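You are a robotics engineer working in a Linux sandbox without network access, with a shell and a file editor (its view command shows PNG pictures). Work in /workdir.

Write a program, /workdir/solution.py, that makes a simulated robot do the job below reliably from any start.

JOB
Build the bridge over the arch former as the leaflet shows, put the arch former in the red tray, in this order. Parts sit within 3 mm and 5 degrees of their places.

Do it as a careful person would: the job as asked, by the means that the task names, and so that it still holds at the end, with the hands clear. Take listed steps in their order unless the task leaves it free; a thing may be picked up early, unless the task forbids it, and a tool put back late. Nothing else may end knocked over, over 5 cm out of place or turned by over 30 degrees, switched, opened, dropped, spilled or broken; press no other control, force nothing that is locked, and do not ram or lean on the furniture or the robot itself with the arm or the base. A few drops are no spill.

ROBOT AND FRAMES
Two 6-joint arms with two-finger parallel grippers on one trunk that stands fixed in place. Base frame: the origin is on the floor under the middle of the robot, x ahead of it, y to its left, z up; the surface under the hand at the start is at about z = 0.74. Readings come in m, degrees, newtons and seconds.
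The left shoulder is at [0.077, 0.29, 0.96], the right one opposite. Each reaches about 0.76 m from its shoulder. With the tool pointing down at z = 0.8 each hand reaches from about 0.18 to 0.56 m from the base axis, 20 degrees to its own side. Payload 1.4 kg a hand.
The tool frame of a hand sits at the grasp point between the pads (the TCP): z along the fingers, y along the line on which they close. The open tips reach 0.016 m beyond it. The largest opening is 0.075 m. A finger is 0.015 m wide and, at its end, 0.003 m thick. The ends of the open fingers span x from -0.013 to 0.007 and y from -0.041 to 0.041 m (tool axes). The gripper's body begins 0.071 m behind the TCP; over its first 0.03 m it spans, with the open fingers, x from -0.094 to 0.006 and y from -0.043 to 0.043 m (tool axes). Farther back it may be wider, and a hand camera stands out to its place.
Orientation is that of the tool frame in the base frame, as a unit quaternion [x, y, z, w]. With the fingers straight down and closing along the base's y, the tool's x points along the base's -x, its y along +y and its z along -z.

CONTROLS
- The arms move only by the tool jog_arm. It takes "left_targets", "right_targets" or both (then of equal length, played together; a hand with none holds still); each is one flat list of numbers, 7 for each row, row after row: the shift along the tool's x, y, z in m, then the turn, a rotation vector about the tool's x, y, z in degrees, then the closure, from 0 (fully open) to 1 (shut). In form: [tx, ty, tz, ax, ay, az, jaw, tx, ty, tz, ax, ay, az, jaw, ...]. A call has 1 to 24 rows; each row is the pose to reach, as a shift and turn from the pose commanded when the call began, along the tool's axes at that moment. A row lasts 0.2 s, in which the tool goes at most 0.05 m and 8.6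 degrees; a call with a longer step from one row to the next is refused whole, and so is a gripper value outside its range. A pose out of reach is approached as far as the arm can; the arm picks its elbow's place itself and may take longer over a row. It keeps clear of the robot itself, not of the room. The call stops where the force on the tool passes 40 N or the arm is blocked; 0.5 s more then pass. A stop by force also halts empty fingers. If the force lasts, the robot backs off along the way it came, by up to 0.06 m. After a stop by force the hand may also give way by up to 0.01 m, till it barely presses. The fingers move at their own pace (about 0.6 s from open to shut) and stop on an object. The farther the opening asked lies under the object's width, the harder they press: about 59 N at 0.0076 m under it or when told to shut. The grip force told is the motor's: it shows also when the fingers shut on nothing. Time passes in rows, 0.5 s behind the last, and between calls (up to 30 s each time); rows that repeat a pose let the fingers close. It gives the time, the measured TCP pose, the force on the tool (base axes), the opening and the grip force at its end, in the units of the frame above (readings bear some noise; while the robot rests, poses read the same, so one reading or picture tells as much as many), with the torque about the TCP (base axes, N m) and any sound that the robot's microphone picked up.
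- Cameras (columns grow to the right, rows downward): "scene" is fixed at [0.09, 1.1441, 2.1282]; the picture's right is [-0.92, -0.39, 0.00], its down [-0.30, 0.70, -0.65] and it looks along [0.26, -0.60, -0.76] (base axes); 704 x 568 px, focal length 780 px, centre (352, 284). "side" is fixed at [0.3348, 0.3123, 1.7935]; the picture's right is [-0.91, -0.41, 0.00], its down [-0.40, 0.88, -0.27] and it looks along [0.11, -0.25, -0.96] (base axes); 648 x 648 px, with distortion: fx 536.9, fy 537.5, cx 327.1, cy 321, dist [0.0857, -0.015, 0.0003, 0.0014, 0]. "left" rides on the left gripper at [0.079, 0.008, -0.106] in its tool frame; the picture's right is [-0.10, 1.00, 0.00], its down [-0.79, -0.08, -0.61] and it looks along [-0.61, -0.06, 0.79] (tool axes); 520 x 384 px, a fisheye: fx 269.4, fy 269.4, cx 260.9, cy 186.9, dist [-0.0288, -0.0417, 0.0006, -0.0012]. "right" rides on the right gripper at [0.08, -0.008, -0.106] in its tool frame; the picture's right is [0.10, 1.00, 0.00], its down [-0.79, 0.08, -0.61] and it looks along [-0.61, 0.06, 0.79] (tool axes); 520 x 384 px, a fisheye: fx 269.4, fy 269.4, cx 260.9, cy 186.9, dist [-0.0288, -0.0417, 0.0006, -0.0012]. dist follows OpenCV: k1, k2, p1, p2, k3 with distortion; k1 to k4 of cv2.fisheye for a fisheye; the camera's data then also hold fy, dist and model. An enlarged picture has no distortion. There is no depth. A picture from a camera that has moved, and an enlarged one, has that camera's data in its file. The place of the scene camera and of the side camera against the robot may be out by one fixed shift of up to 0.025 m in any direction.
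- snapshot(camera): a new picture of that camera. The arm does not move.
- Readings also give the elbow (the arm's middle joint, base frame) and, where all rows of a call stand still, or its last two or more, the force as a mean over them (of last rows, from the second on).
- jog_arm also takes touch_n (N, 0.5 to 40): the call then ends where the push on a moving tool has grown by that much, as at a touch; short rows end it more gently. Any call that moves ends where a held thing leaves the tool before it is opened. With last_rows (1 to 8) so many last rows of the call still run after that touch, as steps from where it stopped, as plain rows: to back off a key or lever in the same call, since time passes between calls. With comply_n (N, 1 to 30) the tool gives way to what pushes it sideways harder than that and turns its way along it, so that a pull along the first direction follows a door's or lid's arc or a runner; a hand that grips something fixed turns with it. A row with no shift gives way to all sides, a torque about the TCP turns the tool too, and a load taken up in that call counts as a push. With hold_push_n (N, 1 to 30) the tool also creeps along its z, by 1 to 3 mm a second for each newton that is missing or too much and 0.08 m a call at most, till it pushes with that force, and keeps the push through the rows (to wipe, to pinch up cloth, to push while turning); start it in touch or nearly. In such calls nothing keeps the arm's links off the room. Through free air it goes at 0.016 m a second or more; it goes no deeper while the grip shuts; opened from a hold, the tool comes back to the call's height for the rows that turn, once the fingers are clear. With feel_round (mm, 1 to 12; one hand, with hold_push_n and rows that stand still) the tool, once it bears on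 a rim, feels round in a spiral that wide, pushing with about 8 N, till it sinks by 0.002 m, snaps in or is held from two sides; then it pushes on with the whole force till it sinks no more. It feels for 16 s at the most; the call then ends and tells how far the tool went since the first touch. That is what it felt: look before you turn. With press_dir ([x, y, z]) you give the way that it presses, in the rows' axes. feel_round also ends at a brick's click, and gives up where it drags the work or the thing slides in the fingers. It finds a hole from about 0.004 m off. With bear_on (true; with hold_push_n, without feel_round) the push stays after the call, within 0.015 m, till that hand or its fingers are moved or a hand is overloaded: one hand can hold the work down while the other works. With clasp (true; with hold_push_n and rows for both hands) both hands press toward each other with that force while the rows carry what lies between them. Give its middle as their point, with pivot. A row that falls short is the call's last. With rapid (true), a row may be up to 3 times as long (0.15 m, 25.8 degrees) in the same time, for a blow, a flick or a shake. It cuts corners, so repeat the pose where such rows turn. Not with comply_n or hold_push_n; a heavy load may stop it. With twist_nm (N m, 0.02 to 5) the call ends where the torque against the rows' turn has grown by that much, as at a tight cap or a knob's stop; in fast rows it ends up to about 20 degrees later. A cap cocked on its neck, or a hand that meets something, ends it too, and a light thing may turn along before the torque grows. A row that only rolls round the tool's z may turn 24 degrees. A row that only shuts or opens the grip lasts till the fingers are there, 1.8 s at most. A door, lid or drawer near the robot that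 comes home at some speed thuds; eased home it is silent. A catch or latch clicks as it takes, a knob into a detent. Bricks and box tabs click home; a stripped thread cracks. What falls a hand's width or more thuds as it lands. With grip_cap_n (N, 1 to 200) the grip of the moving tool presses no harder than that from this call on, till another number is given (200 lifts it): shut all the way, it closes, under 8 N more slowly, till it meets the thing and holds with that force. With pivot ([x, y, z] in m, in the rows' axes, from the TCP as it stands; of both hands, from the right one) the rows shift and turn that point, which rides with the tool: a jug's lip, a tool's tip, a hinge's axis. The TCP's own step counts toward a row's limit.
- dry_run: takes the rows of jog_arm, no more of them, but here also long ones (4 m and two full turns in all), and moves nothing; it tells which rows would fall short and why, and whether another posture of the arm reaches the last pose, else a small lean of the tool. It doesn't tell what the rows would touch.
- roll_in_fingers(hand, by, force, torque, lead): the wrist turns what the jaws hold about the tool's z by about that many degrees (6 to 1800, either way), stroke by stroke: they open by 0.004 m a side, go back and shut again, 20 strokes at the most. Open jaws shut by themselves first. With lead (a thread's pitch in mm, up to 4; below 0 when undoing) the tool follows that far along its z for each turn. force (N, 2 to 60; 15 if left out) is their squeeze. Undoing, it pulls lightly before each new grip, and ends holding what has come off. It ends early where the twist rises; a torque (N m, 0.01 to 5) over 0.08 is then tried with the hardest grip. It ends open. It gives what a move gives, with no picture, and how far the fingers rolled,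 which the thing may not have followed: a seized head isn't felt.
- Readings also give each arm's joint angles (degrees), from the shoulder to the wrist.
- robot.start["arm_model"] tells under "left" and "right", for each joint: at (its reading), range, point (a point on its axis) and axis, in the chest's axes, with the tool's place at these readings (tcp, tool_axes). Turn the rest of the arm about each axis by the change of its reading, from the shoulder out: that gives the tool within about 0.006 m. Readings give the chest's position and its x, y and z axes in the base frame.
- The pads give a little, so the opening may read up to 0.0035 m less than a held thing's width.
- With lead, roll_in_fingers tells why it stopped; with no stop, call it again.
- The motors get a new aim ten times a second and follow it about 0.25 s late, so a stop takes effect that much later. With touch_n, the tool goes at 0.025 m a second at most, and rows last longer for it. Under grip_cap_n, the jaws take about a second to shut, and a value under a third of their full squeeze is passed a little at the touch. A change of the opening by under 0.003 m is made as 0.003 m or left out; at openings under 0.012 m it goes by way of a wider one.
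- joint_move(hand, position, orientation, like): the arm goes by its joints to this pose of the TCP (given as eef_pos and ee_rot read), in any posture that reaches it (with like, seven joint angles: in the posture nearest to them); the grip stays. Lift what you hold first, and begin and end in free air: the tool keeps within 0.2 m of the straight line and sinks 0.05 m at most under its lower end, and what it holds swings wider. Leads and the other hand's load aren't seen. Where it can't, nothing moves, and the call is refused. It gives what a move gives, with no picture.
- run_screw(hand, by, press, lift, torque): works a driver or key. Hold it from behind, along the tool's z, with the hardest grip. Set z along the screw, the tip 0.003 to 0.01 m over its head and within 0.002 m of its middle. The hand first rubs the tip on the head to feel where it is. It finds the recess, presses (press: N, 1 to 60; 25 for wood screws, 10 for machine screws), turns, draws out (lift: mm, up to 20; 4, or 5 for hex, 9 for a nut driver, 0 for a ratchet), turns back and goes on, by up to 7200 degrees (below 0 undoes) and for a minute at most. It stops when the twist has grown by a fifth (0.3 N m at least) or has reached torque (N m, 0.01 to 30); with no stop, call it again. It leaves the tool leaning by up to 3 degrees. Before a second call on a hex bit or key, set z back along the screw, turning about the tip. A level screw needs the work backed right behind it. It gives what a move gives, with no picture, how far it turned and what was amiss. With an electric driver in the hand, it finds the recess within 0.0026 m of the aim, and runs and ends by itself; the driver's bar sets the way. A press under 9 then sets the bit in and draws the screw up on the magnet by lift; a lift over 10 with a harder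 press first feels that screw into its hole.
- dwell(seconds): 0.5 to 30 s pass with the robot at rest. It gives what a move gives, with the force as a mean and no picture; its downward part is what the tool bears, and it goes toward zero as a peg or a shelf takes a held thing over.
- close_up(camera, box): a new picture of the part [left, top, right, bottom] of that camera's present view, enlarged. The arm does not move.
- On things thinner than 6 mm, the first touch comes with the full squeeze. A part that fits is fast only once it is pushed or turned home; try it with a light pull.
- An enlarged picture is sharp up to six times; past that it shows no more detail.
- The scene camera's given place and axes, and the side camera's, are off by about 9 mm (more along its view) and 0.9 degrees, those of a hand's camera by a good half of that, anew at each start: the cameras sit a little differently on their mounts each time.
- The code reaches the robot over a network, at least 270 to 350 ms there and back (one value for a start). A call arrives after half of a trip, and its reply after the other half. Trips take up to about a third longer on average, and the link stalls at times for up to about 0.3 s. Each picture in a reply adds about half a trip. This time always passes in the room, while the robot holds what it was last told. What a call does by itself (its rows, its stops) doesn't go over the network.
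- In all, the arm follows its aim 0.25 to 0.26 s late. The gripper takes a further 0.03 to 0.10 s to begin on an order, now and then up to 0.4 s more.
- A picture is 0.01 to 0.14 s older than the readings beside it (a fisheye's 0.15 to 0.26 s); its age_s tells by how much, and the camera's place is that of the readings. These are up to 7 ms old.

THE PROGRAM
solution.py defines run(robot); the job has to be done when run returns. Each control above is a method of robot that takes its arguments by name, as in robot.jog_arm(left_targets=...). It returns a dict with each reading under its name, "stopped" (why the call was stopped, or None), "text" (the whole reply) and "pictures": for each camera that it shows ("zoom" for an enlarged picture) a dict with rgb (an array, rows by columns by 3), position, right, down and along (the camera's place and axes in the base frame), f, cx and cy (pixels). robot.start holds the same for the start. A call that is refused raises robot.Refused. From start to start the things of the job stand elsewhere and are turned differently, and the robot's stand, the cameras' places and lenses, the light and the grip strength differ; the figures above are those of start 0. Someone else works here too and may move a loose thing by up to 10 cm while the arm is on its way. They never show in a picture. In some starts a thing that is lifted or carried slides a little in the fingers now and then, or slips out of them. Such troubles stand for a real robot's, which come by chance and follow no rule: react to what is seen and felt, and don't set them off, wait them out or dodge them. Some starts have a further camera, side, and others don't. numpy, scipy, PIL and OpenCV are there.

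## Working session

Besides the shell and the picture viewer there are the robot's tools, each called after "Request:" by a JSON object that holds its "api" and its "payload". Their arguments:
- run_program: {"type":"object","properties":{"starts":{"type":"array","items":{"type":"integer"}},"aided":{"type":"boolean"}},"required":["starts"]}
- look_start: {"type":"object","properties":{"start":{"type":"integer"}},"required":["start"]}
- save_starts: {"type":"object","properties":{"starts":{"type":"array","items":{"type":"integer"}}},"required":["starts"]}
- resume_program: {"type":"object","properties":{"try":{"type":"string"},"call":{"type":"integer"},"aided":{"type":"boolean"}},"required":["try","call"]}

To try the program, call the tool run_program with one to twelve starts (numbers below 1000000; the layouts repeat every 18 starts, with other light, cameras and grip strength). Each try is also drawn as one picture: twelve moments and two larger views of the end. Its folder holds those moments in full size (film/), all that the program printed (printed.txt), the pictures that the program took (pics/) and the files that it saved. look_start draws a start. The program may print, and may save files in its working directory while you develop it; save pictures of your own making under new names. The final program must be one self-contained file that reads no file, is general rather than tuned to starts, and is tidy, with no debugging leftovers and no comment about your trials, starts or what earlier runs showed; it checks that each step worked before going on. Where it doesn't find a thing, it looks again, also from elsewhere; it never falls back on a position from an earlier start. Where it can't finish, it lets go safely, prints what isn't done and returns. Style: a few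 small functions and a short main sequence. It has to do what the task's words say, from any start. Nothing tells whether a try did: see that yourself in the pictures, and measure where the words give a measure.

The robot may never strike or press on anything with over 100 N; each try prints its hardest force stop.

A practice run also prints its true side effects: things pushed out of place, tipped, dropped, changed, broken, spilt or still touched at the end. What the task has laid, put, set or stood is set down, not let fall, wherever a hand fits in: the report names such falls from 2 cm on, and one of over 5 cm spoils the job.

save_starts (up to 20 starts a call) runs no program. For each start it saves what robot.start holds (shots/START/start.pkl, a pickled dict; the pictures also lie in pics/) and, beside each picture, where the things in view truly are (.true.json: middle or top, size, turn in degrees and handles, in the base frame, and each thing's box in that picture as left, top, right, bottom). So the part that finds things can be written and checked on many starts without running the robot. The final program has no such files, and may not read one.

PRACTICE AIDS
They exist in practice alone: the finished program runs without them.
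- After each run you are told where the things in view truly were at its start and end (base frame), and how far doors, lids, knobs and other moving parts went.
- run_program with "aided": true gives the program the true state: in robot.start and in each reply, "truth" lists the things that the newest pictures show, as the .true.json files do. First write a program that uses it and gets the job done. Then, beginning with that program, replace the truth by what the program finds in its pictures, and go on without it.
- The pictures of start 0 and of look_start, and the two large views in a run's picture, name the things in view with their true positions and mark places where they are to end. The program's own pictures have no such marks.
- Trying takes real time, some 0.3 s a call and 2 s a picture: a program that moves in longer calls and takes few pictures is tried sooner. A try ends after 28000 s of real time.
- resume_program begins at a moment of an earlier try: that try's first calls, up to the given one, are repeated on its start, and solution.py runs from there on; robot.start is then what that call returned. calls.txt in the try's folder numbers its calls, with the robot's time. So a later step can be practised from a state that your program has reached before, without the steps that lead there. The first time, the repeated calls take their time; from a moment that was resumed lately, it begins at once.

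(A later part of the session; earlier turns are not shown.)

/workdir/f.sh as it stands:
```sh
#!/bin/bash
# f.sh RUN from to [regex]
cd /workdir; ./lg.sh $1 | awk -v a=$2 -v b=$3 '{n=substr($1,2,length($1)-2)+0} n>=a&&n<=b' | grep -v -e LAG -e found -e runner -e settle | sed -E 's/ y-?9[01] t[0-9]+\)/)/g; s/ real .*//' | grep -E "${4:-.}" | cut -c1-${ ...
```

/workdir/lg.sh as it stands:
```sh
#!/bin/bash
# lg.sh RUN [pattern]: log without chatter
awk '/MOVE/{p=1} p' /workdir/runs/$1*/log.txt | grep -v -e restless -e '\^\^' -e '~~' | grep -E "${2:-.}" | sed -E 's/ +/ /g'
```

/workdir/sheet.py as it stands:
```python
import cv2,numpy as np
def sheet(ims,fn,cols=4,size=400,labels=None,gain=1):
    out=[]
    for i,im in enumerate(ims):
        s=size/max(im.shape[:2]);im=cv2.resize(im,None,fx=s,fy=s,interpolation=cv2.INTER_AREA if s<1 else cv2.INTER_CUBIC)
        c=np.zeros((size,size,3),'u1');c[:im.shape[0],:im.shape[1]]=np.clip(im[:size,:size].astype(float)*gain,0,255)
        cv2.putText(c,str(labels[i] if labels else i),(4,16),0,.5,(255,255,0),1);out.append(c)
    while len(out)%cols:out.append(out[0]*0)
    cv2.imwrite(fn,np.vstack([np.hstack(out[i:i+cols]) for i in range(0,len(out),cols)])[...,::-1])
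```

```bash
cd /workdir && cat fits.py | head -20; python3 fits.py 040_start267 328-370
```

```text
import sys,glob,cv2,numpy as np
from sheet import sheet
d=glob.glob(f'/workdir/runs/{sys.argv[1]}*')[0];ns=[]
for a in sys.argv[2:]:
    ns+=list(range(int(a.split('-')[0]),int(a.split('-')[1])+1)) if '-' in a else [int(a)]
ims=[cv2.imread(f'{d}/fits/{n:03d}.jpg') for n in ns];ims=[i[...,::-1] for i in ims if i is not None]
sheet(ims,'/tmp/s.png',min(len(ims),4 if len(ims)>6 else 3),400 if len(ims)>6 else 520)[ WARN:0@0.007] global loadsave.cpp:275 findDecoder imread_('/workdir/runs/040_start267/fits/328.jpg'): can't open/read file: check file path/integrity
[ WARN:0@0.007] global loadsave.cpp:275 findDecoder imread_('/workdir/runs/040_start267/fits/329.jpg'): can't open/read file: check file path/integrity
[ WARN:0@0.007] global loadsave.cpp:275 findDecoder imread_('/workdir/runs/040_start267/fits/330.jpg'): can't open/read file: check file path/integrity
[ WARN:0@0.007] global loadsave.cpp:275 findDecoder imread_('/workdir/runs/040_start267/fits/331.jpg'): can't open/read file: check file path/integrity
[ WARN:0@0.007] global loadsave.cpp:275 findDecoder imread_('/workdir/runs/040_start267/fits/332.jpg'): can't open/read file: check file path/integrity
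[ WARN:0@0.007] global loadsave.cpp:275 findDecoder imread_('/workdir/runs/040_start267/fits/333.jpg'): can't open/read file: check file path/integrity
[ WARN:0@0.007] global loadsave.cpp:275 findDecoder imread_('/workdir/runs/040_start267/fits/334.jpg'): can't open/read file: check file path/integrity
[ WARN:0@0.007] global loadsave.cpp:275 findDecoder imread_('/workdir/runs/040_start267/fits/335.jpg'): can't open/read file: check file path/integrity
[ WARN:0@0.007] global loadsave.cpp:275 findDecoder imread_('/workdir/runs/040_start267/fits/336.jpg'): can't open/read file: check file path/integrity
[ WARN:0@0.007] global loadsave.cpp:275 findDecoder imread_('/workdir/runs/040_start267/fits/337.jpg'): can't open/read file: check file path/integrity
[ WARN:0@0.007] global loadsave.cpp:275 findDecoder imread_('/workdir/runs/040_start267/fits/338.jpg'): can't open/read file: check file path/integrity
[ WARN:0@0.007] global loadsave.cpp:275 findDecoder imread_('/workdir/runs/040_start267/fits/339.jpg'): can't open/read file: check file path/integrity
[ WARN:0@0.007] global loadsave.cpp:275 findDecoder imread_('/workdir/runs/040_start267/fits/340.jpg'): can't open/read file: check file path/integrity
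[ WARN:0@0.007] global loadsave.cpp:275 findDecoder imread_('/workdir/runs/040_start267/fits/341.jpg'): can't open/read file: check file path/integrity
[ WARN:0@0.007] global loadsave.cpp:275 findDecoder imread_('/workdir/runs/040_start267/fits/342.jpg'): can't open/read file: check file path/integrity
[ WARN:0@0.007] global loadsave.cpp:275 findDecoder imread_('/workdir/runs/040_start267/fits/343.jpg'): can't open/read file: check file path/integrity
[ WARN:0@0.007] global loadsave.cpp:275 findDecoder imread_('/workdir/runs/040_start267/fits/344.jpg'): can't open/read file: check file path/integrity
[ WARN:0@0.007] global loadsave.cpp:275 findDecoder imread_('/workdir/runs/040_start267/fits/345.jpg'): can't open/read file: check file path/integrity
[ WARN:0@0.007] global loadsave.cpp:275 findDecoder imread_('/workdir/runs/040_start267/fits/346.jpg'): can't open/read file: check file path/integrity
[ WARN:0@0.007] global loadsave.cpp:275 findDecoder imread_('/workdir/runs/040_start267/fits/347.jpg'): can't open/read file: check file path/integrity
[ WARN:0@0.007] global loadsave.cpp:275 findDecoder imread_('/workdir/runs/040_start267/fits/348.jpg'): can't open/read file: check file path/integrity
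[ WARN:0@0.007] global loadsave.cpp:275 findDecoder imread_('/workdir/runs/040_start267/fits/349.jpg'): can't open/read file: check file path/integrity
[ WARN:0@0.007] global loadsave.cpp:275 findDecoder imread_('/workdir/runs/040_start267/fits/350.jpg'): can't open/read file: check file path/integrity
[ WARN:0@0.007] global loadsave.cpp:275 findDecoder imread_('/workdir/runs/040_start267/fits/351.jpg'): can't open/read file: check file path/integrity
[ WARN:0@0.007] global loadsave.cpp:275 findDecoder imread_('/workdir/runs/040_start267/fits/352.jpg'): can't open/read file: check file path/integrity
[ WARN:0@0.007] global loadsave.cpp:275 findDecoder imread_('/workdir/runs/040_start267/fits/353.jpg'): can't open/read file: check file path/integrity
[ WARN:0@0.007] global loadsave.cpp:275 findDecoder imread_('/workdir/runs/040_start267/fits/354.jpg'): can't open/read file: check file path/integrity
[ WARN:0@0.007] global loadsave.cpp:275 findDecoder imread_('/workdir/runs/040_start267/fits/355.jpg'): can't open/read file: check file path/integrity
[ WARN:0@0.007] global loadsave.cpp:275 findDecoder imread_('/workdir/runs/040_start267/fits/356.jpg'): can't open/read file: check file path/integrity
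[ WARN:0@0.007] global loadsave.cpp:275 findDecoder imread_('/workdir/runs/040_start267/fits/357.jpg'): can't open/read file: check file path/integrity
[ WARN:0@0.007] global loadsave.cpp:275 findDecoder imread_('/workdir/runs/040_start267/fits/358.jpg'): can't open/read file: check file path/integrity
[ WARN:0@0.007] global loadsave.cpp:275 findDecoder imread_('/workdir/runs/040_start267/fits/359.jpg'): can't open/read file: check file path/integrity
[ WARN:0@0.007] global loadsave.cpp:275 findDecoder imread_('/workdir/runs/040_start267/fits/360.jpg'): can't open/read file: check file path/integrity
[ WARN:0@0.007] global loadsave.cpp:275 findDecoder imread_('/workdir/runs/040_start267/fits/361.jpg'): can't open/read file: check file path/integrity
[ WARN:0@0.007] global loadsave.cpp:275 findDecoder imread_('/workdir/runs/040_start267/fits/362.jpg'): can't open/read file: check file path/integrity
[ WARN:0@0.007] global loadsave.cpp:275 findDecoder imread_('/workdir/runs/040_start267/fits/363.jpg'): can't open/read file: check file path/integrity
[ WARN:0@0.007] global loadsave.cpp:275 findDecoder imread_('/workdir/runs/040_start267/fits/364.jpg'): can't open/read file: check file path/integrity
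[ WARN:0@0.007] global loadsave.cpp:275 findDecoder imread_('/workdir/runs/040_start267/fits/365.jpg'): can't open/read file: check file path/integrity
[ WARN:0@0.007] global loadsave.cpp:275 findDecoder imread_('/workdir/runs/040_start267/fits/366.jpg'): can't open/read file: check file path/integrity
[ WARN:0@0.007] global loadsave.cpp:275 findDecoder imread_('/workdir/runs/040_start267/fits/367.jpg'): can't open/read file: check file path/integrity
[ WARN:0@0.007] global loadsave.cpp:275 findDecoder imread_('/workdir/runs/040_start267/fits/368.jpg'): can't open/read file: check file path/integrity
[ WARN:0@0.007] global loadsave.cpp:275 findDecoder imread_('/workdir/runs/040_start267/fits/369.jpg'): can't open/read file: check file path/integrity
[ WARN:0@0.007] global loadsave.cpp:275 findDecoder imread_('/workdir/runs/040_start267/fits/370.jpg'): can't open/read file: check file path/integrity
Traceback (most recent call last):
  File "/workdir/fits.py", line 7, in <module>
    sheet(ims,'/tmp/s.png',min(len(ims),4 if len(ims)>6 else 3),400 if len(ims)>6 else 520)
    ~~~~~^^^^^^^^^^^^^^^^^^^^^^^^^^^^^^^^^^^^^^^^^^^^^^^^^^^^^^^^^^^^^^^^^^^^^^^^^^^^^^^^^^
  File "/workdir/sheet.py", line 8, in sheet
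    while len(out)%cols:out.append(out[0]*0)
          ~~~~~~~~^~~~~
ZeroDivisionError: integer modulo by zero
```

View /tmp/s.png

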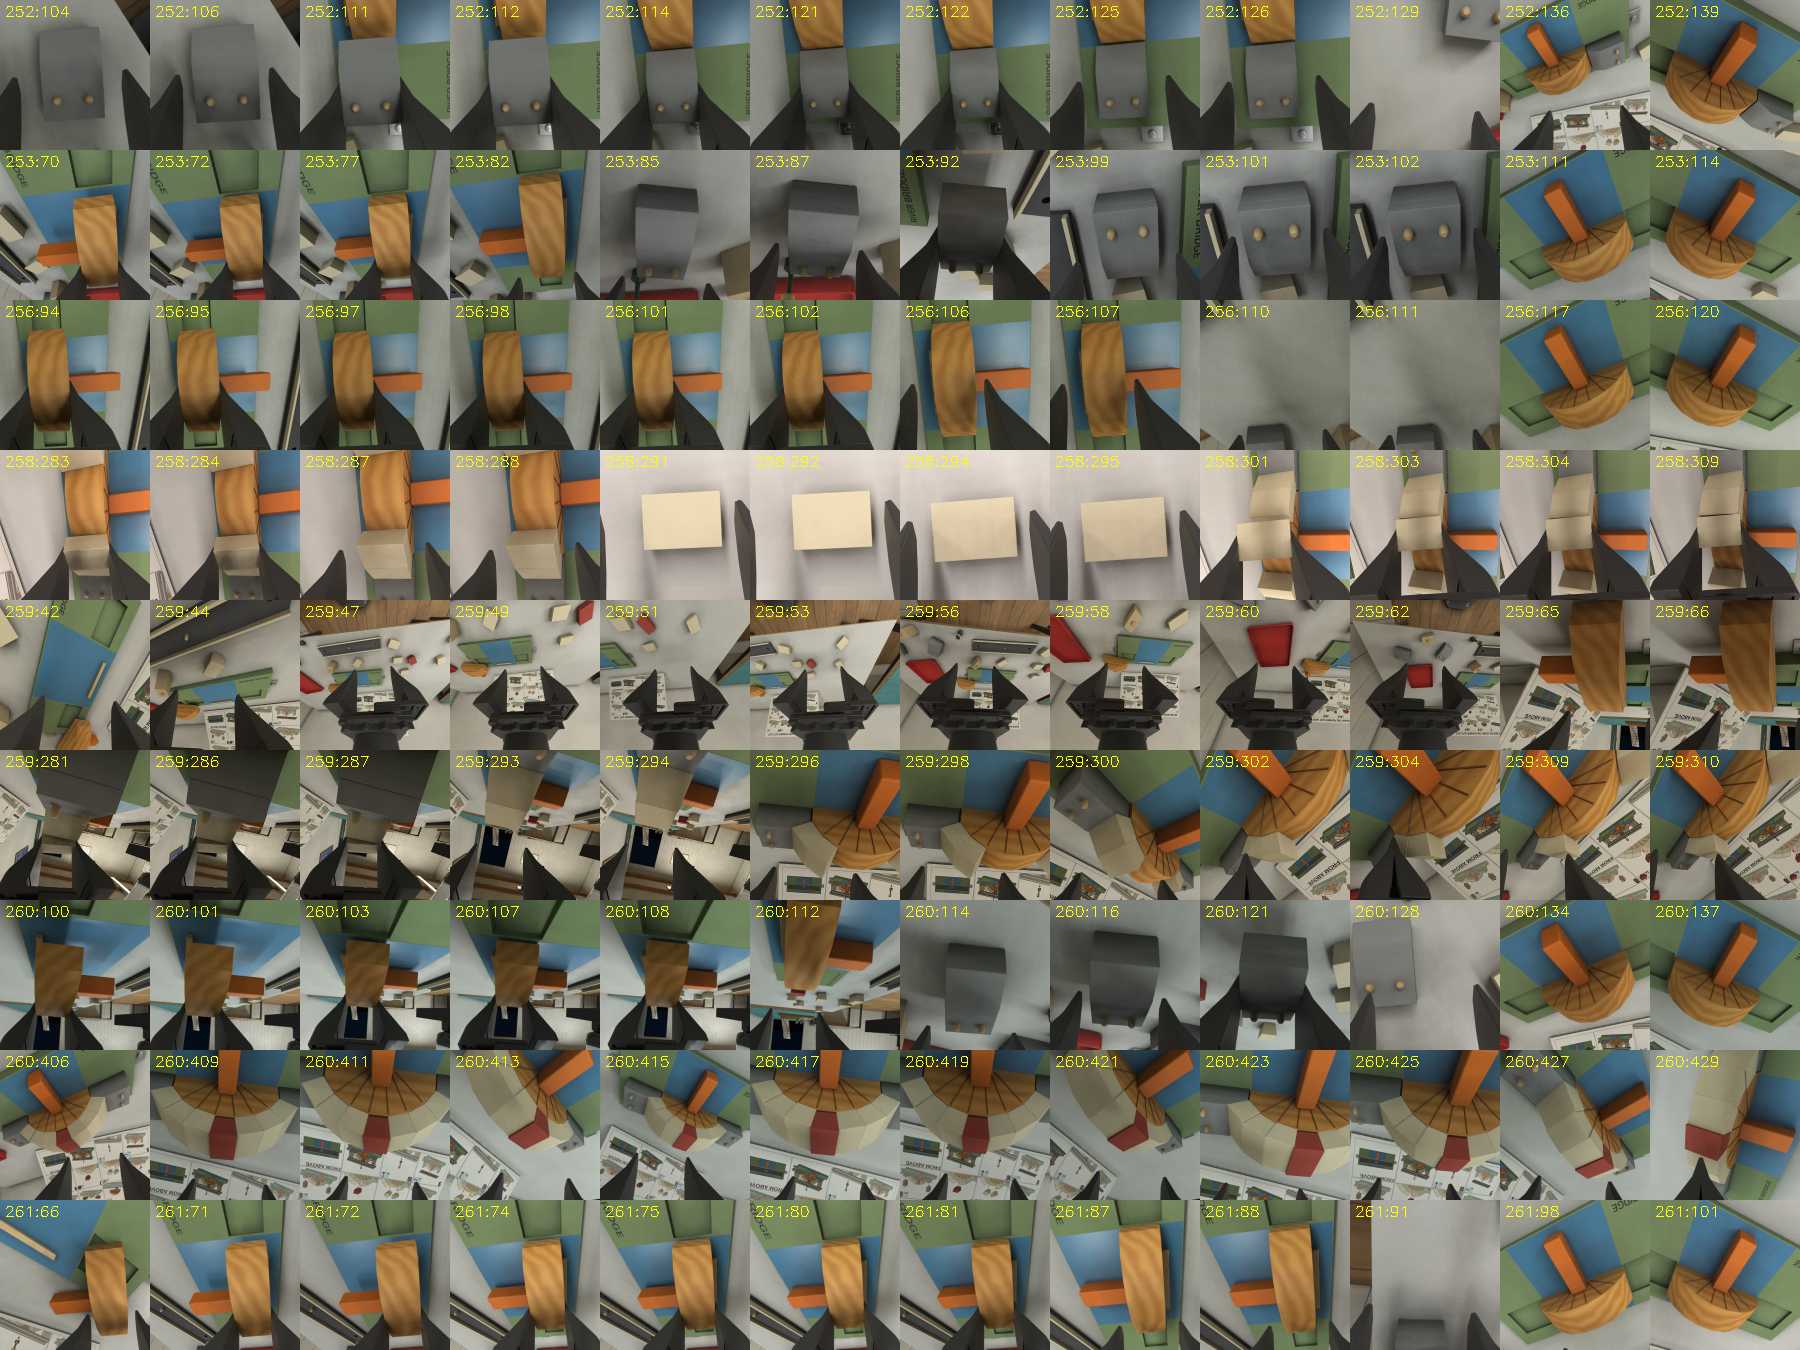

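```bash
cd /workdir && grep -E '^\[3(4[0-9]|5[0-6])\]' runs/040_start267/log.txt | grep -E 'LAG|settle|lag|restless' | cut -c1-140; python3 fits.py 040_start267 137 138 140 142 145 151 2>/dev/null
```

```text
[344] LAG [-0.3   2.22  1.88  0.21  0.21  0.39] 28 [ 23.  63.  31.  68.  70. -66.]
[346] LAG [-1.49 -4.8  11.32 -1.73 -0.26 -0.17] 11 [ 23.  63.  37.  61.  70. -66.]
[348]   settle [ 0.38 -9.23 11.84]
[349]   settle [ 2.18 -8.13 11.24]
[350]   settle [ 3.18 -8.43 10.84]
[351]   lag [ 4.29 -7.73 10.93 -3.23 -1.27 -0.35]
[352] restless [-0.61 -0.2   0.55 -0.1   0.04  0.02]
[354] LAG [-0.11  3.84 -9.66  0.51  0.24  0.02] 11 [ 23.  61.  40.  57.  68. -66.]
[355] LAG [ 2.26 -0.02 -5.2  -0.43 -0.58 -0.58] 12 [ 28.  67.  31.  69.  86. -63.]
```

View /tmp/s.png

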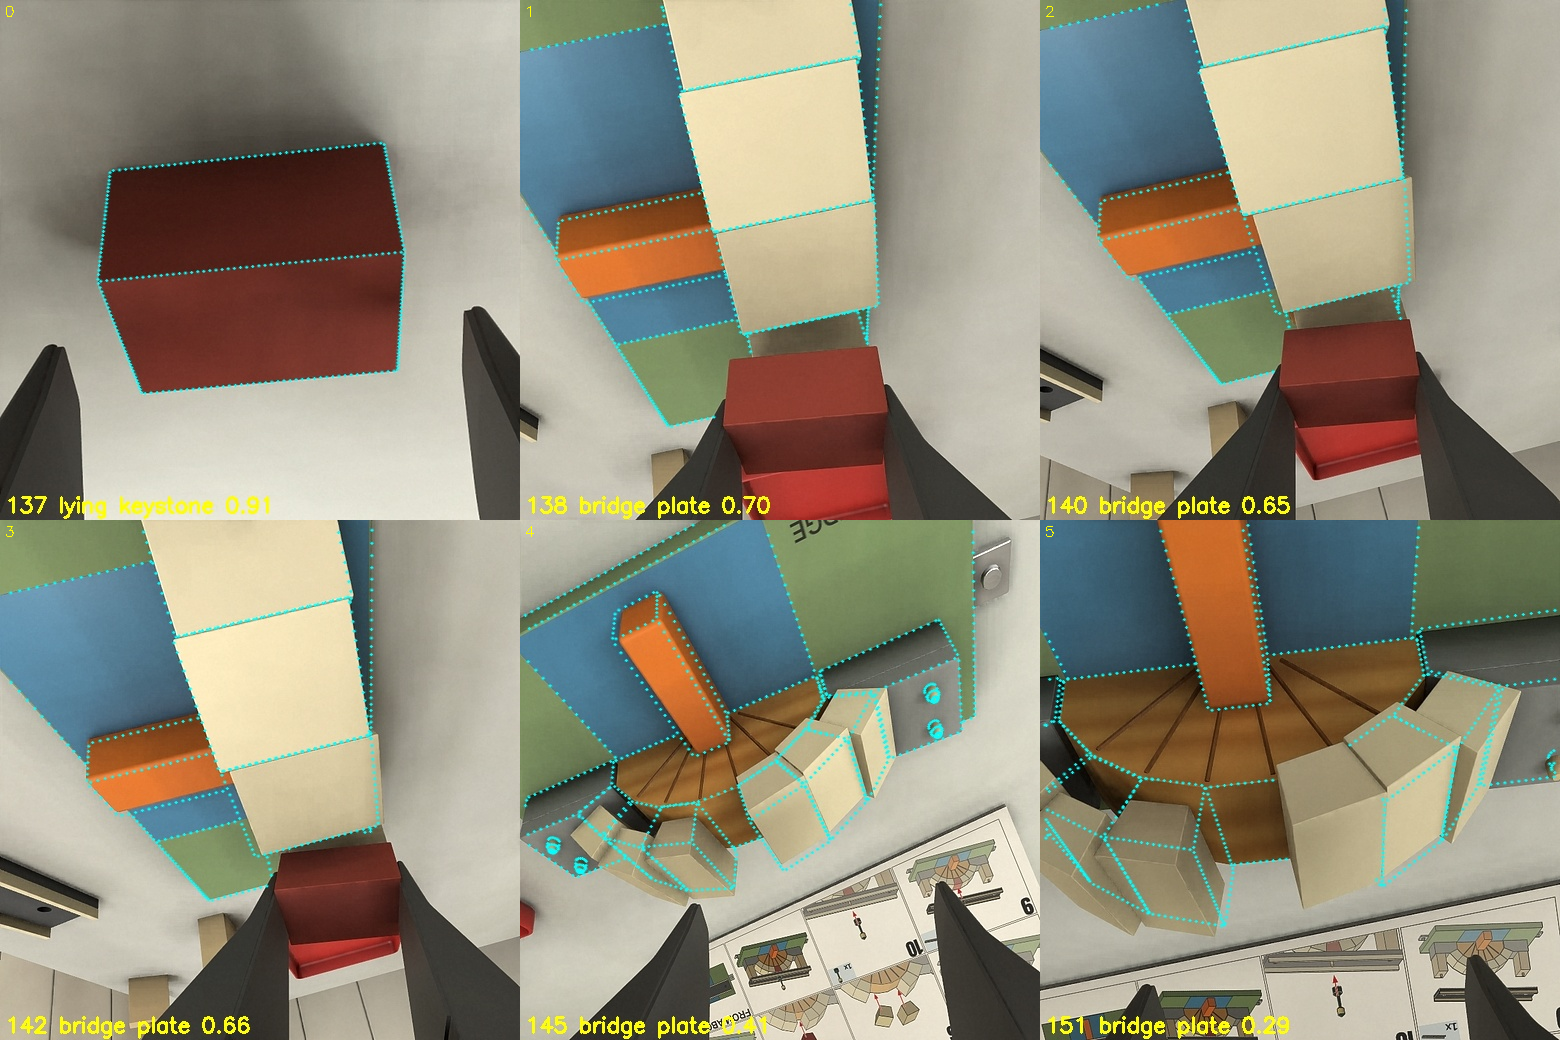

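```bash
cd /workdir && W=150 ./f.sh 040_start262 800 858 'REST|DRAW|TROUBLE|bridge|TRUTH' | sed -E 's/ [apdl][0-9]+\([^)]*\)//g; s/ s[3456]\([^)]*\)//g' | awk '/bridge/{b=$5" "$6; if($0!~/^\[8(49|5)/)next} /DRAW/{printf "%s b=%s ",$0,b;next} {print}' | cut -c1-190; W=150 ./f.sh 040_start262 418 424
```

```text
[800] TRUTH f0(-3,0.0,-0.3) s7(1,0.7,-0.6) s8(0,0.3,-0.6) k9(
[803] TRUTH f0(-3,0.0,-0.3) s7(1,0.7,-0.6) s8(0,0.3,-0.6) k9(
[806] TRUTH f0(-3,0.0,-0.3) s7(1,0.7,-0.6) s8(0,0.3,-0.6) k9(
[814] REST [-1.19 0.12 -0.09 -0.01 -0.26 0.18]
[817] DRAW [-1.53 0.6 0.48 -0.05 -1.16 -0.11] [1.12 0.12 0.63] b=0.66 433 [817] TRUTH f0(-3,1.0,-0.3) s7(1,0.7,-0.6) s8(1,0.3,-0.6) k9(1
[819] DRAW [-2.31 0.18 0.07 -0.06 0.04 0.29] [2. 0.78 0.94] b=0.69 419 [819] TRUTH f0(-4,0.0,0.7) s7(2,0.7,0.4) s8(1,0.3,-0.6) k9(1,
[821] DRAW [-2.48 -0.02 0.34 -0.06 -1.12 0.44] [4.37 0.12 0.63] b=0.71 428 [821] TRUTH f0(-4,0.0,-0.3) s7(1,0.7,-0.6) s8(0,0.3,-0.6) k9(
[823] DRAW [-4.46 -0.72 0.56 -0.04 -1.19 0.47] [ 6.42 -0.57 0.56] b=0.69 389 [823] TRUTH f0(-6,-1.0,-0.3) s7(1,-0.3,0.4) s8(0,-0.7,-0.6) k
[825] DRAW [-7.89 -0.97 0.79 0.18 -1.66 0.25] [ 6.65 -1.19 0.24] b=0.68 364 [825] TRUTH f0(-10,-1.0,-0.3) s7(0,-0.3,0.4) s8(-1,-0.7,-0.6)
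[827] DRAW [-12.59 -0.17 0.13 -0.01 -0.96 0.17] [ 5.98 -0.53 0.66] b=0.68 368 [827] TRUTH f0(-15,-1.0,-0.3) s7(0,-0.3,-0.6) s8(-1,0.3,-0.6
[829] DRAW [-16.57 -0.35 -0.45 0.11 -1.21 0.14] [4.26 0.09 0.41] b=0.64 362 [829] TRUTH f0(-20,0.0,-0.3) s7(-1,-0.3,-0.6) s8(-2,0.3,-0.6
[831] DRAW [-21.47 0.87 0.07 -0.27 -1.36 -0.2 ] [4.27 0.26 0.56] b=0.66 355 [831] TRUTH f0(-24,1.0,-0.3) s7(-2,-0.3,-0.6) s8(-3,0.3,0.4
[833] DRAW [-24.3 0.31 0.28 -0.17 -1.47 0.19] [ 5.26 -0.78 0.75] b=0.72 329 [833] TRUTH f0(-27,0.0,-0.3) s7(-2,-0.3,-0.6) s8(-3,0.3,-0.
[835] DRAW [-27.77 0.44 -0. -0.04 -1.47 0.32] [ 5.32 -0.71 0.57] b=0.74 284 [835] TRUTH s7(-2,-0.3,-0.6) s8(-4,0.3,-0.6) k9(-4,0.0,0.2)
[837] DRAW [-32.17 0.67 0.23 -0.05 -1.42 0.3 ] [ 5.35 -0.48 0.7 ] b=0.72 310 [837] TRUTH s7(-3,-0.3,-0.6) s8(-4,0.3,-0.6) k9(-4,0.0,0.2)
[839] DRAW [-35.55 0.29 0.18 -0.35 -1.46 0.41] [ 5.71 -0.55 0.82] b=0.71 301 [839] TRUTH s7(-3,-0.3,-0.6) s8(-4,0.3,-0.6) k9(-5,0.0,0.2)
[841] DRAW [-39.8 0.22 -0. -0.08 -1.52 0.52] [ 4.83 -1.07 0.28] b=0.74 236 [841] TRUTH s7(-4,-0.3,-0.6) s8(-5,0.3,-0.6) k9(-5,0.0,0.2)
[843] DRAW [-43.21 -0.42 0.18 -0.03 -1.74 0.62] [ 5.12 -1.57 0.17] b=0.77 244 [843] TRUTH s7(-4,-0.3,-0.6) s8(-5,0.3,-0.6) k9(-6,0.0,0.2)
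[845] DRAW [-68.74 0.14 0.09 -0.08 -1.97 0.54] [ 4.18 -1. 0.42] b=0.66 232 [845] TRUTH s7(-4,-0.3,-0.6) s8(-5,0.3,-0.6) k9(-6,0.0,0.2)
[850] #497 bridge plate 0.47 533 [ 4.77 6.82 -2.96 -0.43 -0.63 -0.08]
[850] TROUBLE the bridge does not show where it stood
[857] #498 bridge plate 0.46 533 [ 4.84 5.91 -2.35 0.26 -0.55 0.3 ]
[857] TROUBLE the bridge does not show where it stood
[418] #204 bridge plate 0.74 669 [ 0.54 -0.92 -0.01 0.05 0.09 -0.08]
[418] #205 built pier 0.85 235 [-0.28 0.47 -0.2 0.18 0.01 -0.06]
[418] SITS pier11 [-0.27 0.38 -0.2 0.18 0.01 -0.06] 0.85 235
[418] TRUTH f0(-3,0.0,-0.3) a1(0,0.5,0.2) a2(0,-0.5,0.2) s3(0,-0.1,0.8) s4(1,1.1,0.8) s5(0,-0.2,-0.3) s6(0,0.2,-0.3) s7(1,0.7,-0.6) s8(0,0.3,-0.6) k9(
[418] MOVE left deck w50 twist 0 from [366.53 38.1 ] to [529.94 23.9 844.8 ] last=True tilt 0 lean u18
[421] #206 lying deck 0.71 561 [-1.4 1.4 -0.23 0.18 0.11 0.1 ]
[424] #207 lying deck 0.81 636 [ 0.97 -1.56 -7.86 2.8 8.49 1.74]
[424] TROUBLE no grasp takes the deck there
```

```bash
cd /workdir && cat > stats7.py <<'EOF'
import re,glob,sys,numpy as np
np.set_printoptions(precision=1,suppress=True,linewidth=170)
num=lambda s:np.array(re.findall(r'-?\d+\.?\d*(?:e-?\d+)?',s),float)
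rows=[]
for d in sorted(sum((glob.glob(f'/workdir/runs/{r}*') for r in sys.argv[1:]),[])):
    try:t=open(d+'/log.txt').read()
    except OSError:continue
    if 'STEP 4' not in t or 'STEP 3' not in t:continue
    L=t[t.index('STEP 3'):t.index('STEP 4')].split('\n')
    D=np.array([num(l.split('DRAW')[1]) for l in L if 'DRAW' in l]);R=[num(l.split('REST')[1]) for l in L if 'REST' in l][0]
    K=[[float(x) for x in re.findall(r' [ks][789]\((-?\d+),',l)] for l in L if 'TRUTH' in l];K=[k for k in K if len(k)==3]
    if not K:continue
    mv=[l for l in L if 'MOVE' in l][0];m=re.search(r'MOVE (\w).*lean (\S+) \[(.*?)\]',mv)
    pre=[l for l in t[:t.index('STEP 3')].split('\n') if 'TRUTH' in l][-1];kz=re.search(r'k9\(-?\d+,\S+,(\S+) ',pre)
    s=D[(D[:,0]<-5)&(D[:,0]>-40)]
    rows.append((np.mean(K[-1])-np.mean(K[0]),f"{d[14:].replace('_start',':')} {m[1]} {m[2]} {num(m[3])[0]:.0f} rest y{R[1]:4.1f} p{R[4]:4.1f} | p0 {D[0,4]:4.1f} dy {s[:,1].mean()-R[1]:4.1f} z {s[:,2].mean():4.1f} roll {s[:,3].mean():4.1f} pitch {s[:,4].mean():4.1f} yaw {s[:,5].mean():4.1f} lag {s[:,6:].mean(0)} kz {kz and kz[1]}"))
for g,r in sorted(rows):print(f'{g:4.1f}',r)
EOF
python3 stats7.py 033 035 037 038 040; python3 fits.py 040_start262 206 207 497 2>/dev/null
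```

```text
-6.0 040:262 l d30 -82 rest y 0.1 p-0.3 | p0 -1.2 dy  0.0 z  0.1 roll -0.1 pitch -1.4 yaw  0.2 lag [ 5.3 -0.6  0.6] kz 1.2
-2.3 035:223 l d36 -71 rest y 0.1 p-0.4 | p0 -0.5 dy -0.1 z  0.4 roll -0.0 pitch -1.3 yaw -0.5 lag [ 3.6 -0.3 -0.6] kz 1.2
-1.3 037:242 l d36 -71 rest y 0.4 p-0.3 | p0  0.7 dy -0.1 z -0.1 roll  0.1 pitch -1.1 yaw  0.4 lag [ 3.2 -0.4 -0.6] kz 1.2
-1.3 040:264 l d36 -71 rest y 0.3 p-1.2 | p0 -1.0 dy -0.0 z -0.2 roll  0.2 pitch -0.8 yaw  1.2 lag [1.8 0.2 0.3] kz 0.2
-1.0 033:140 l d36 -71 rest y 0.1 p-1.3 | p0 -1.0 dy  0.4 z  0.2 roll -0.0 pitch -1.3 yaw  0.5 lag [ 3.7  0.4 -1.4] kz 1.2
-1.0 033:148 l d36 -71 rest y 0.4 p-0.7 | p0 -0.6 dy  0.2 z -0.0 roll -0.0 pitch -1.2 yaw  0.4 lag [ 1.5  0.7 -0.5] kz 1.2
-1.0 033:150 l d36 -71 rest y 0.4 p-1.6 | p0 -0.1 dy  0.1 z -0.0 roll -0.1 pitch -0.7 yaw -0.4 lag [ 2.8 -0.1 -0.3] kz 1.2
-1.0 035:224 l d36 -71 rest y 0.7 p-0.3 | p0  0.0 dy -0.3 z  0.1 roll -0.1 pitch -0.5 yaw -0.0 lag [ 3.6 -0.5 -0.7] kz 1.2
-1.0 035:225 r d36 -71 rest y-0.0 p-1.3 | p0 -1.7 dy  0.1 z -0.1 roll -0.3 pitch -1.0 yaw -0.0 lag [3.6 0.1 0.3] kz 0.2
-1.0 037:239 l d30 -82 rest y-1.3 p-0.5 | p0 -0.0 dy  0.5 z -0.3 roll -0.1 pitch -0.9 yaw  0.8 lag [ 2.7  0.1 -2.4] kz 0.2
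-1.0 037:247 l d36 -71 rest y 0.4 p-1.1 | p0 -1.0 dy -0.4 z -0.0 roll -0.2 pitch -0.8 yaw -0.2 lag [ 3.7 -1.  -0.2] kz 1.2
-1.0 038:241 l d36 -71 rest y-0.1 p-0.2 | p0  0.1 dy -0.2 z -0.0 roll -0.1 pitch -0.8 yaw -0.8 lag [ 4.2 -0.9  0. ] kz 0.2
-0.7 033:154 l d36 -71 rest y 0.3 p-1.2 | p0 -1.4 dy -0.1 z  0.0 roll -0.1 pitch -1.1 yaw  0.1 lag [ 2.7  0.2 -0.2] kz 1.2
-0.7 035:221 l d36 -71 rest y 0.4 p-0.5 | p0 -1.3 dy  0.2 z  0.0 roll -0.2 pitch -1.4 yaw  0.3 lag [ 3.1 -0.1  1. ] kz 0.2
-0.7 037:236 r d36 -71 rest y 0.4 p-0.5 | p0 -1.2 dy -0.0 z -0.1 roll -0.1 pitch -1.1 yaw -0.1 lag [ 3.1 -0.1  0.1] kz 0.2
-0.7 040:263 l d36 -71 rest y 0.8 p-0.4 | p0  1.2 dy  0.1 z  0.1 roll  0.1 pitch -1.2 yaw  0.5 lag [ 3.4 -0.7 -0.3] kz 0.2
-0.7 040:268 l d36 -71 rest y 1.3 p-1.4 | p0 -1.5 dy -0.4 z  0.3 roll  0.2 pitch -1.3 yaw -0.3 lag [ 1.2 -0.9 -0.2] kz 1.2
-0.7 040:277 l d36 -71 rest y-0.5 p-0.5 | p0 -0.3 dy  0.2 z  0.2 roll -0.1 pitch -1.0 yaw -0.5 lag [ 2.2  0.5 -0.9] kz 0.2
-0.3 037:240 l d36 -71 rest y 0.3 p-0.3 | p0 -1.4 dy -0.3 z -0.1 roll  0.1 pitch -1.3 yaw  0.1 lag [ 3.  -0.4 -0.6] kz 0.2
-0.3 033:156 l d36 -71 rest y 0.3 p-0.4 | p0 -1.3 dy  0.0 z  0.1 roll  0.0 pitch -1.1 yaw  0.8 lag [ 2.8 -1.4 -0.1] kz 0.2
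-0.3 033:137 l d36 -71 rest y 0.3 p-0.1 | p0  0.2 dy  0.1 z -0.7 roll  0.1 pitch  0.7 yaw -0.2 lag [ 2.  -0.2 -1. ] kz 1.2
-0.3 033:161 l d36 -71 rest y 0.1 p-0.9 | p0 -1.2 dy  0.2 z  0.1 roll -0.0 pitch -1.1 yaw  0.6 lag [ 3.4  0.4 -0.1] kz 1.2
-0.3 037:243 r d36 -71 rest y-0.2 p-0.4 | p0 -1.1 dy  0.0 z -0.5 roll -0.1 pitch -0.7 yaw -0.0 lag [ 1.7  0.2 -0.3] kz 1.2
-0.3 037:245 l d36 -71 rest y 0.2 p-0.0 | p0  0.4 dy  0.2 z  0.1 roll -0.2 pitch -0.8 yaw  0.2 lag [ 2.5 -0.  -1.4] kz 1.2
-0.3 040:266 l d36 -71 rest y 0.3 p-1.2 | p0 -1.0 dy  0.2 z -0.1 roll  0.0 pitch -0.6 yaw  0.7 lag [ 3.8 -0.  -0.6] kz 1.2
-0.3 040:275 l d36 -71 rest y 0.0 p-0.2 | p0 -0.9 dy  0.3 z -0.1 roll  0.0 pitch -0.7 yaw  0.2 lag [ 2.7  0.7 -1.1] kz 1.2
-0.3 033:151 l d36 -83 rest y 0.9 p-0.2 | p0  0.2 dy -0.0 z -0.8 roll  0.0 pitch -0.0 yaw -0.5 lag [ 1.1  0.5 -0.6] kz 1.2
-0.3 037:248 l d36 -71 rest y 0.3 p-0.1 | p0 -1.2 dy -0.0 z -0.7 roll -0.1 pitch -0.7 yaw  0.4 lag [ 2.8 -0.2 -0.1] kz 1.2
-0.3 037:249 l d36 -71 rest y 0.2 p-0.2 | p0 -0.0 dy  0.2 z  0.1 roll  0.1 pitch -1.0 yaw -0.3 lag [ 4.3 -0.3  0.8] kz 1.2
 0.0 033:149 l d36 -71 rest y-1.1 p-1.2 | p0 -1.7 dy  0.5 z -0.0 roll -0.1 pitch -1.6 yaw  0.7 lag [ 4.2  0.4 -0.3] kz 0.2
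 0.0 033:152 l d30 -82 rest y 0.3 p-0.6 | p0 -0.0 dy  0.5 z -0.4 roll -0.4 pitch -0.9 yaw  0.4 lag [ 3.5  0.9 -1.4] kz 1.2
 0.0 035:204 l d30 -82 rest y-0.1 p-0.7 | p0 -0.5 dy  0.2 z  0.0 roll -0.2 pitch -1.0 yaw -0.3 lag [ 4.   0.3 -0.5] kz 1.2
 0.0 040:265 l d30 -82 rest y 0.3 p-0.5 | p0 -0.9 dy  0.1 z -0.2 roll -0.0 pitch -0.7 yaw  0.2 lag [ 2.   0.1 -0.5] kz 1.2
 0.0 040:269 l d36 -71 rest y 0.5 p-1.2 | p0 -1.4 dy -0.0 z -0.4 roll -0.0 pitch -1.0 yaw  0.5 lag [ 4.3 -0.1  0.8] kz 0.2
```

View /tmp/s.png

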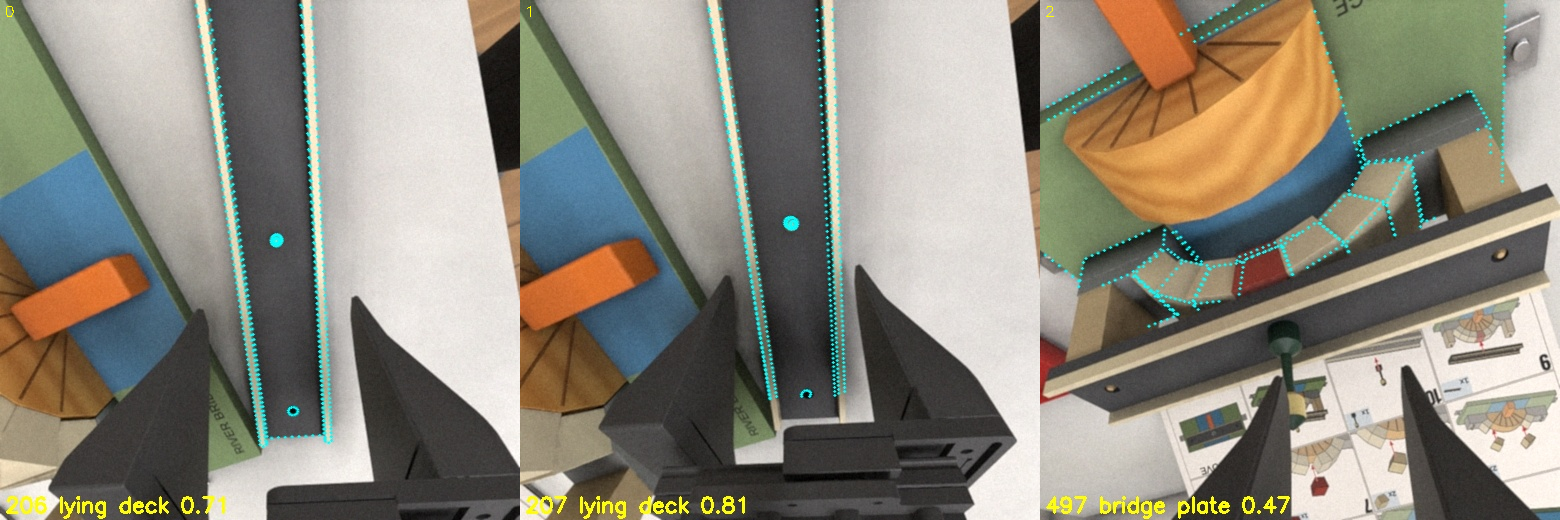

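```bash
cd /workdir && python3 - <<'EOF'
import re,glob,numpy as np
num=lambda s:np.array(re.findall(r'-?\d+\.?\d*(?:e-?\d+)?',s),float)
out=[];pre=[];H=[];sc=[]
for d in sorted(glob.glob('runs/03[357]*')+glob.glob('runs/040*')):
    t=open(d+'/log.txt').read();L=t.split('\n')
    sc+=[float(l.split('bridge plate')[1].split()[0]) for l in L if 'bridge plate' in l]
    kind=None
    for l in L:
        if 'MOVE' in l:kind=l.split()[3]
        if 'hover miss' in l:H.append((np.linalg.norm(num(l.split('miss')[1])[:3]),kind,d[5:]))
    if 'STEP 4' not in t:continue
    l=[l for l in t[t.index('STEP 4'):].split('\n') if 'bridge plate' in l][0];v=num(l.split('plate')[1]);out.append(f'{np.linalg.norm(v[2:5]):.1f}/{v[0]:.2f}')
print(*out);print(np.percentile(sc,[0.5,1,2,5,10,50]))
H.sort(reverse=True);print(len(H),[(round(a,1),b,c) for a,b,c in H[:12]])
EOF
grep -E '^\[8[1-3]' runs/040_start262/log.txt | grep -oE 'f0\([^)]*\)' | tr '\n' ' '; echo; grep -E '^\[8[1-4].*bridge plate' runs/040_start262/log.txt | awk '{$2=$3=$4="";print}' | cut -c1-70 | head -8; cat main_run.py; ./f.sh 040_start275 690 760 'keys' | tail -12
```

```text
4.3/0.65 7.1/0.55 5.3/0.67 6.9/0.58 4.9/0.60 6.6/0.65 6.4/0.64 6.2/0.61 5.8/0.63 5.8/0.63 5.1/0.58 8.0/0.57 6.3/0.54 3.3/0.63 1.9/0.68 1.1/0.58 7.4/0.53 5.1/0.56 5.8/0.61 0.4/0.71 6.4/0.63 5.1/0.62 6.8/0.60 6.5/0.54 8.8/0.47 6.4/0.63 6.0/0.60 5.4/0.62 6.0/0.61 5.2/0.68 5.2/0.61 7.2/0.56 6.5/0.55
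[0.45  0.466 0.49  0.52  0.55  0.65 ]
502 [(np.float64(17.4), 'keystone', '040_start267'), (np.float64(6.5), 'abutment', '037_start242'), (np.float64(5.7), 'former', '035_start222'), (np.float64(5.7), 'former', '037_start249'), (np.float64(5.3), 'abutment', '033_start149'), (np.float64(5.0), 'abutment', '040_start266'), (np.float64(5.0), 'keystone', '035_start222'), (np.float64(4.9), 'former', '040_start267'), (np.float64(4.8), 'stone', '035_start225'), (np.float64(4.8), 'lamp', '037_start242'), (np.float64(4.8), 'abutment', '035_start221'), (np.float64(4.8), 'former', '040_start275')]
f0(-3,-2.0,-0.3 y-89 t0) f0(-3,1.0,-0.3 y-90 t0) f0(-4,0.0,0.7 y-90 t0) f0(-4,0.0,-0.3 y-90 t0) f0(-6,-1.0,-0.3 y-90 t0) f0(-10,-1.0,-0.3 y-90 t0) f0(-15,-1.0,-0.3 y-90 t0) f0(-20,0.0,-0.3 y-90 t0) f0(-24,1.0,-0.3 y-90 t0) f0(-27,0.0,-0.3 y-90 t0) 
[81]    0.68 301 [ 1.08 2.41 0.33 -0.07 -0.06 0.26]
[813]    0.66 418 [-1.86 -1.61 1. -0.03 0.42 -0.17]
[817]    0.66 433 [-1.51 -1.56 0.09 0.02 0.42 -0.08]
[819]    0.69 419 [-2.11 -1.49 -0.06 0.01 0.48 -0.08]
[821]    0.71 428 [-1.51 -1.05 -0.13 0. 0.45 -0.03]
[823]    0.69 389 [-0.99 -0.42 -0.31 -0. 0.43 -0.04]
[825]    0.68 364 [-1.01 -0.28 -0.45 -0.01 0.41 0.03]
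[827]    0.68 368 [-0.58 0.12 0.27 -0.03 0.25 0.07]
import sys;sys.path.insert(0,'/workdir')
import exp
from exp import *
def run(robot):
    try:
        R=json.load(open('/workdir/resume.json')).get(str(START)) if robot.start.get('time_s',0)>1 else None
        cell=restored(robot,'/workdir/runs/'+R['snap']) if R else started(robot)
        if R:exec(R.get('code',''),exp.__dict__,dict(cell=cell))
        do_job(cell,R['step'] if R else 1)
        trace('END',[label(p) for p in misfits(cell)],f'real {time.time()-exp.spy.t0:.0f} cpu {time.process_time():.0f}')
        for cam in ('scene',):
            exp.spy.snapshot(camera=cam);truth(cell)
    except (Exception,Done): trace('CRASH',traceback.format_exc())
[715] #384 built keystone 0.88 123 [-0.01 -0.91 0.48 -0.08 1.72 0.22]
[715] SITS keys9 [-0.83 -0.89 2.38 -0.07 -3.28 0.23] 0.88 123
[719] #389 built keystone 0.84 60 [-0.91 -0.22 1.01 -0.09 0.87 0.04]
[719] SITS keys9 [-1.92 -0.2 2.9 -0.09 -4.13 0.04] 0.84 60
[722] #391 built keystone 0.83 62 [-0.84 -0.18 0.89 -0.06 0.5 0.06]
[722] SITS keys9 [-1.93 -0.16 2.77 -0.06 -4.5 0.06] 0.83 62
[725] #393 built keystone 0.77 91 [ 0.55 0.51 0.5 -0.08 0.03 0.56]
[725] SITS keys9 [ 0.56 0.53 0.49 -0.08 0.03 0.56] 0.77 91
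[725] FUSED keys9 [-0.71 -0.27 2.01 -0.08 -2.87 0.22] 3
[754] END ['keys9']
```

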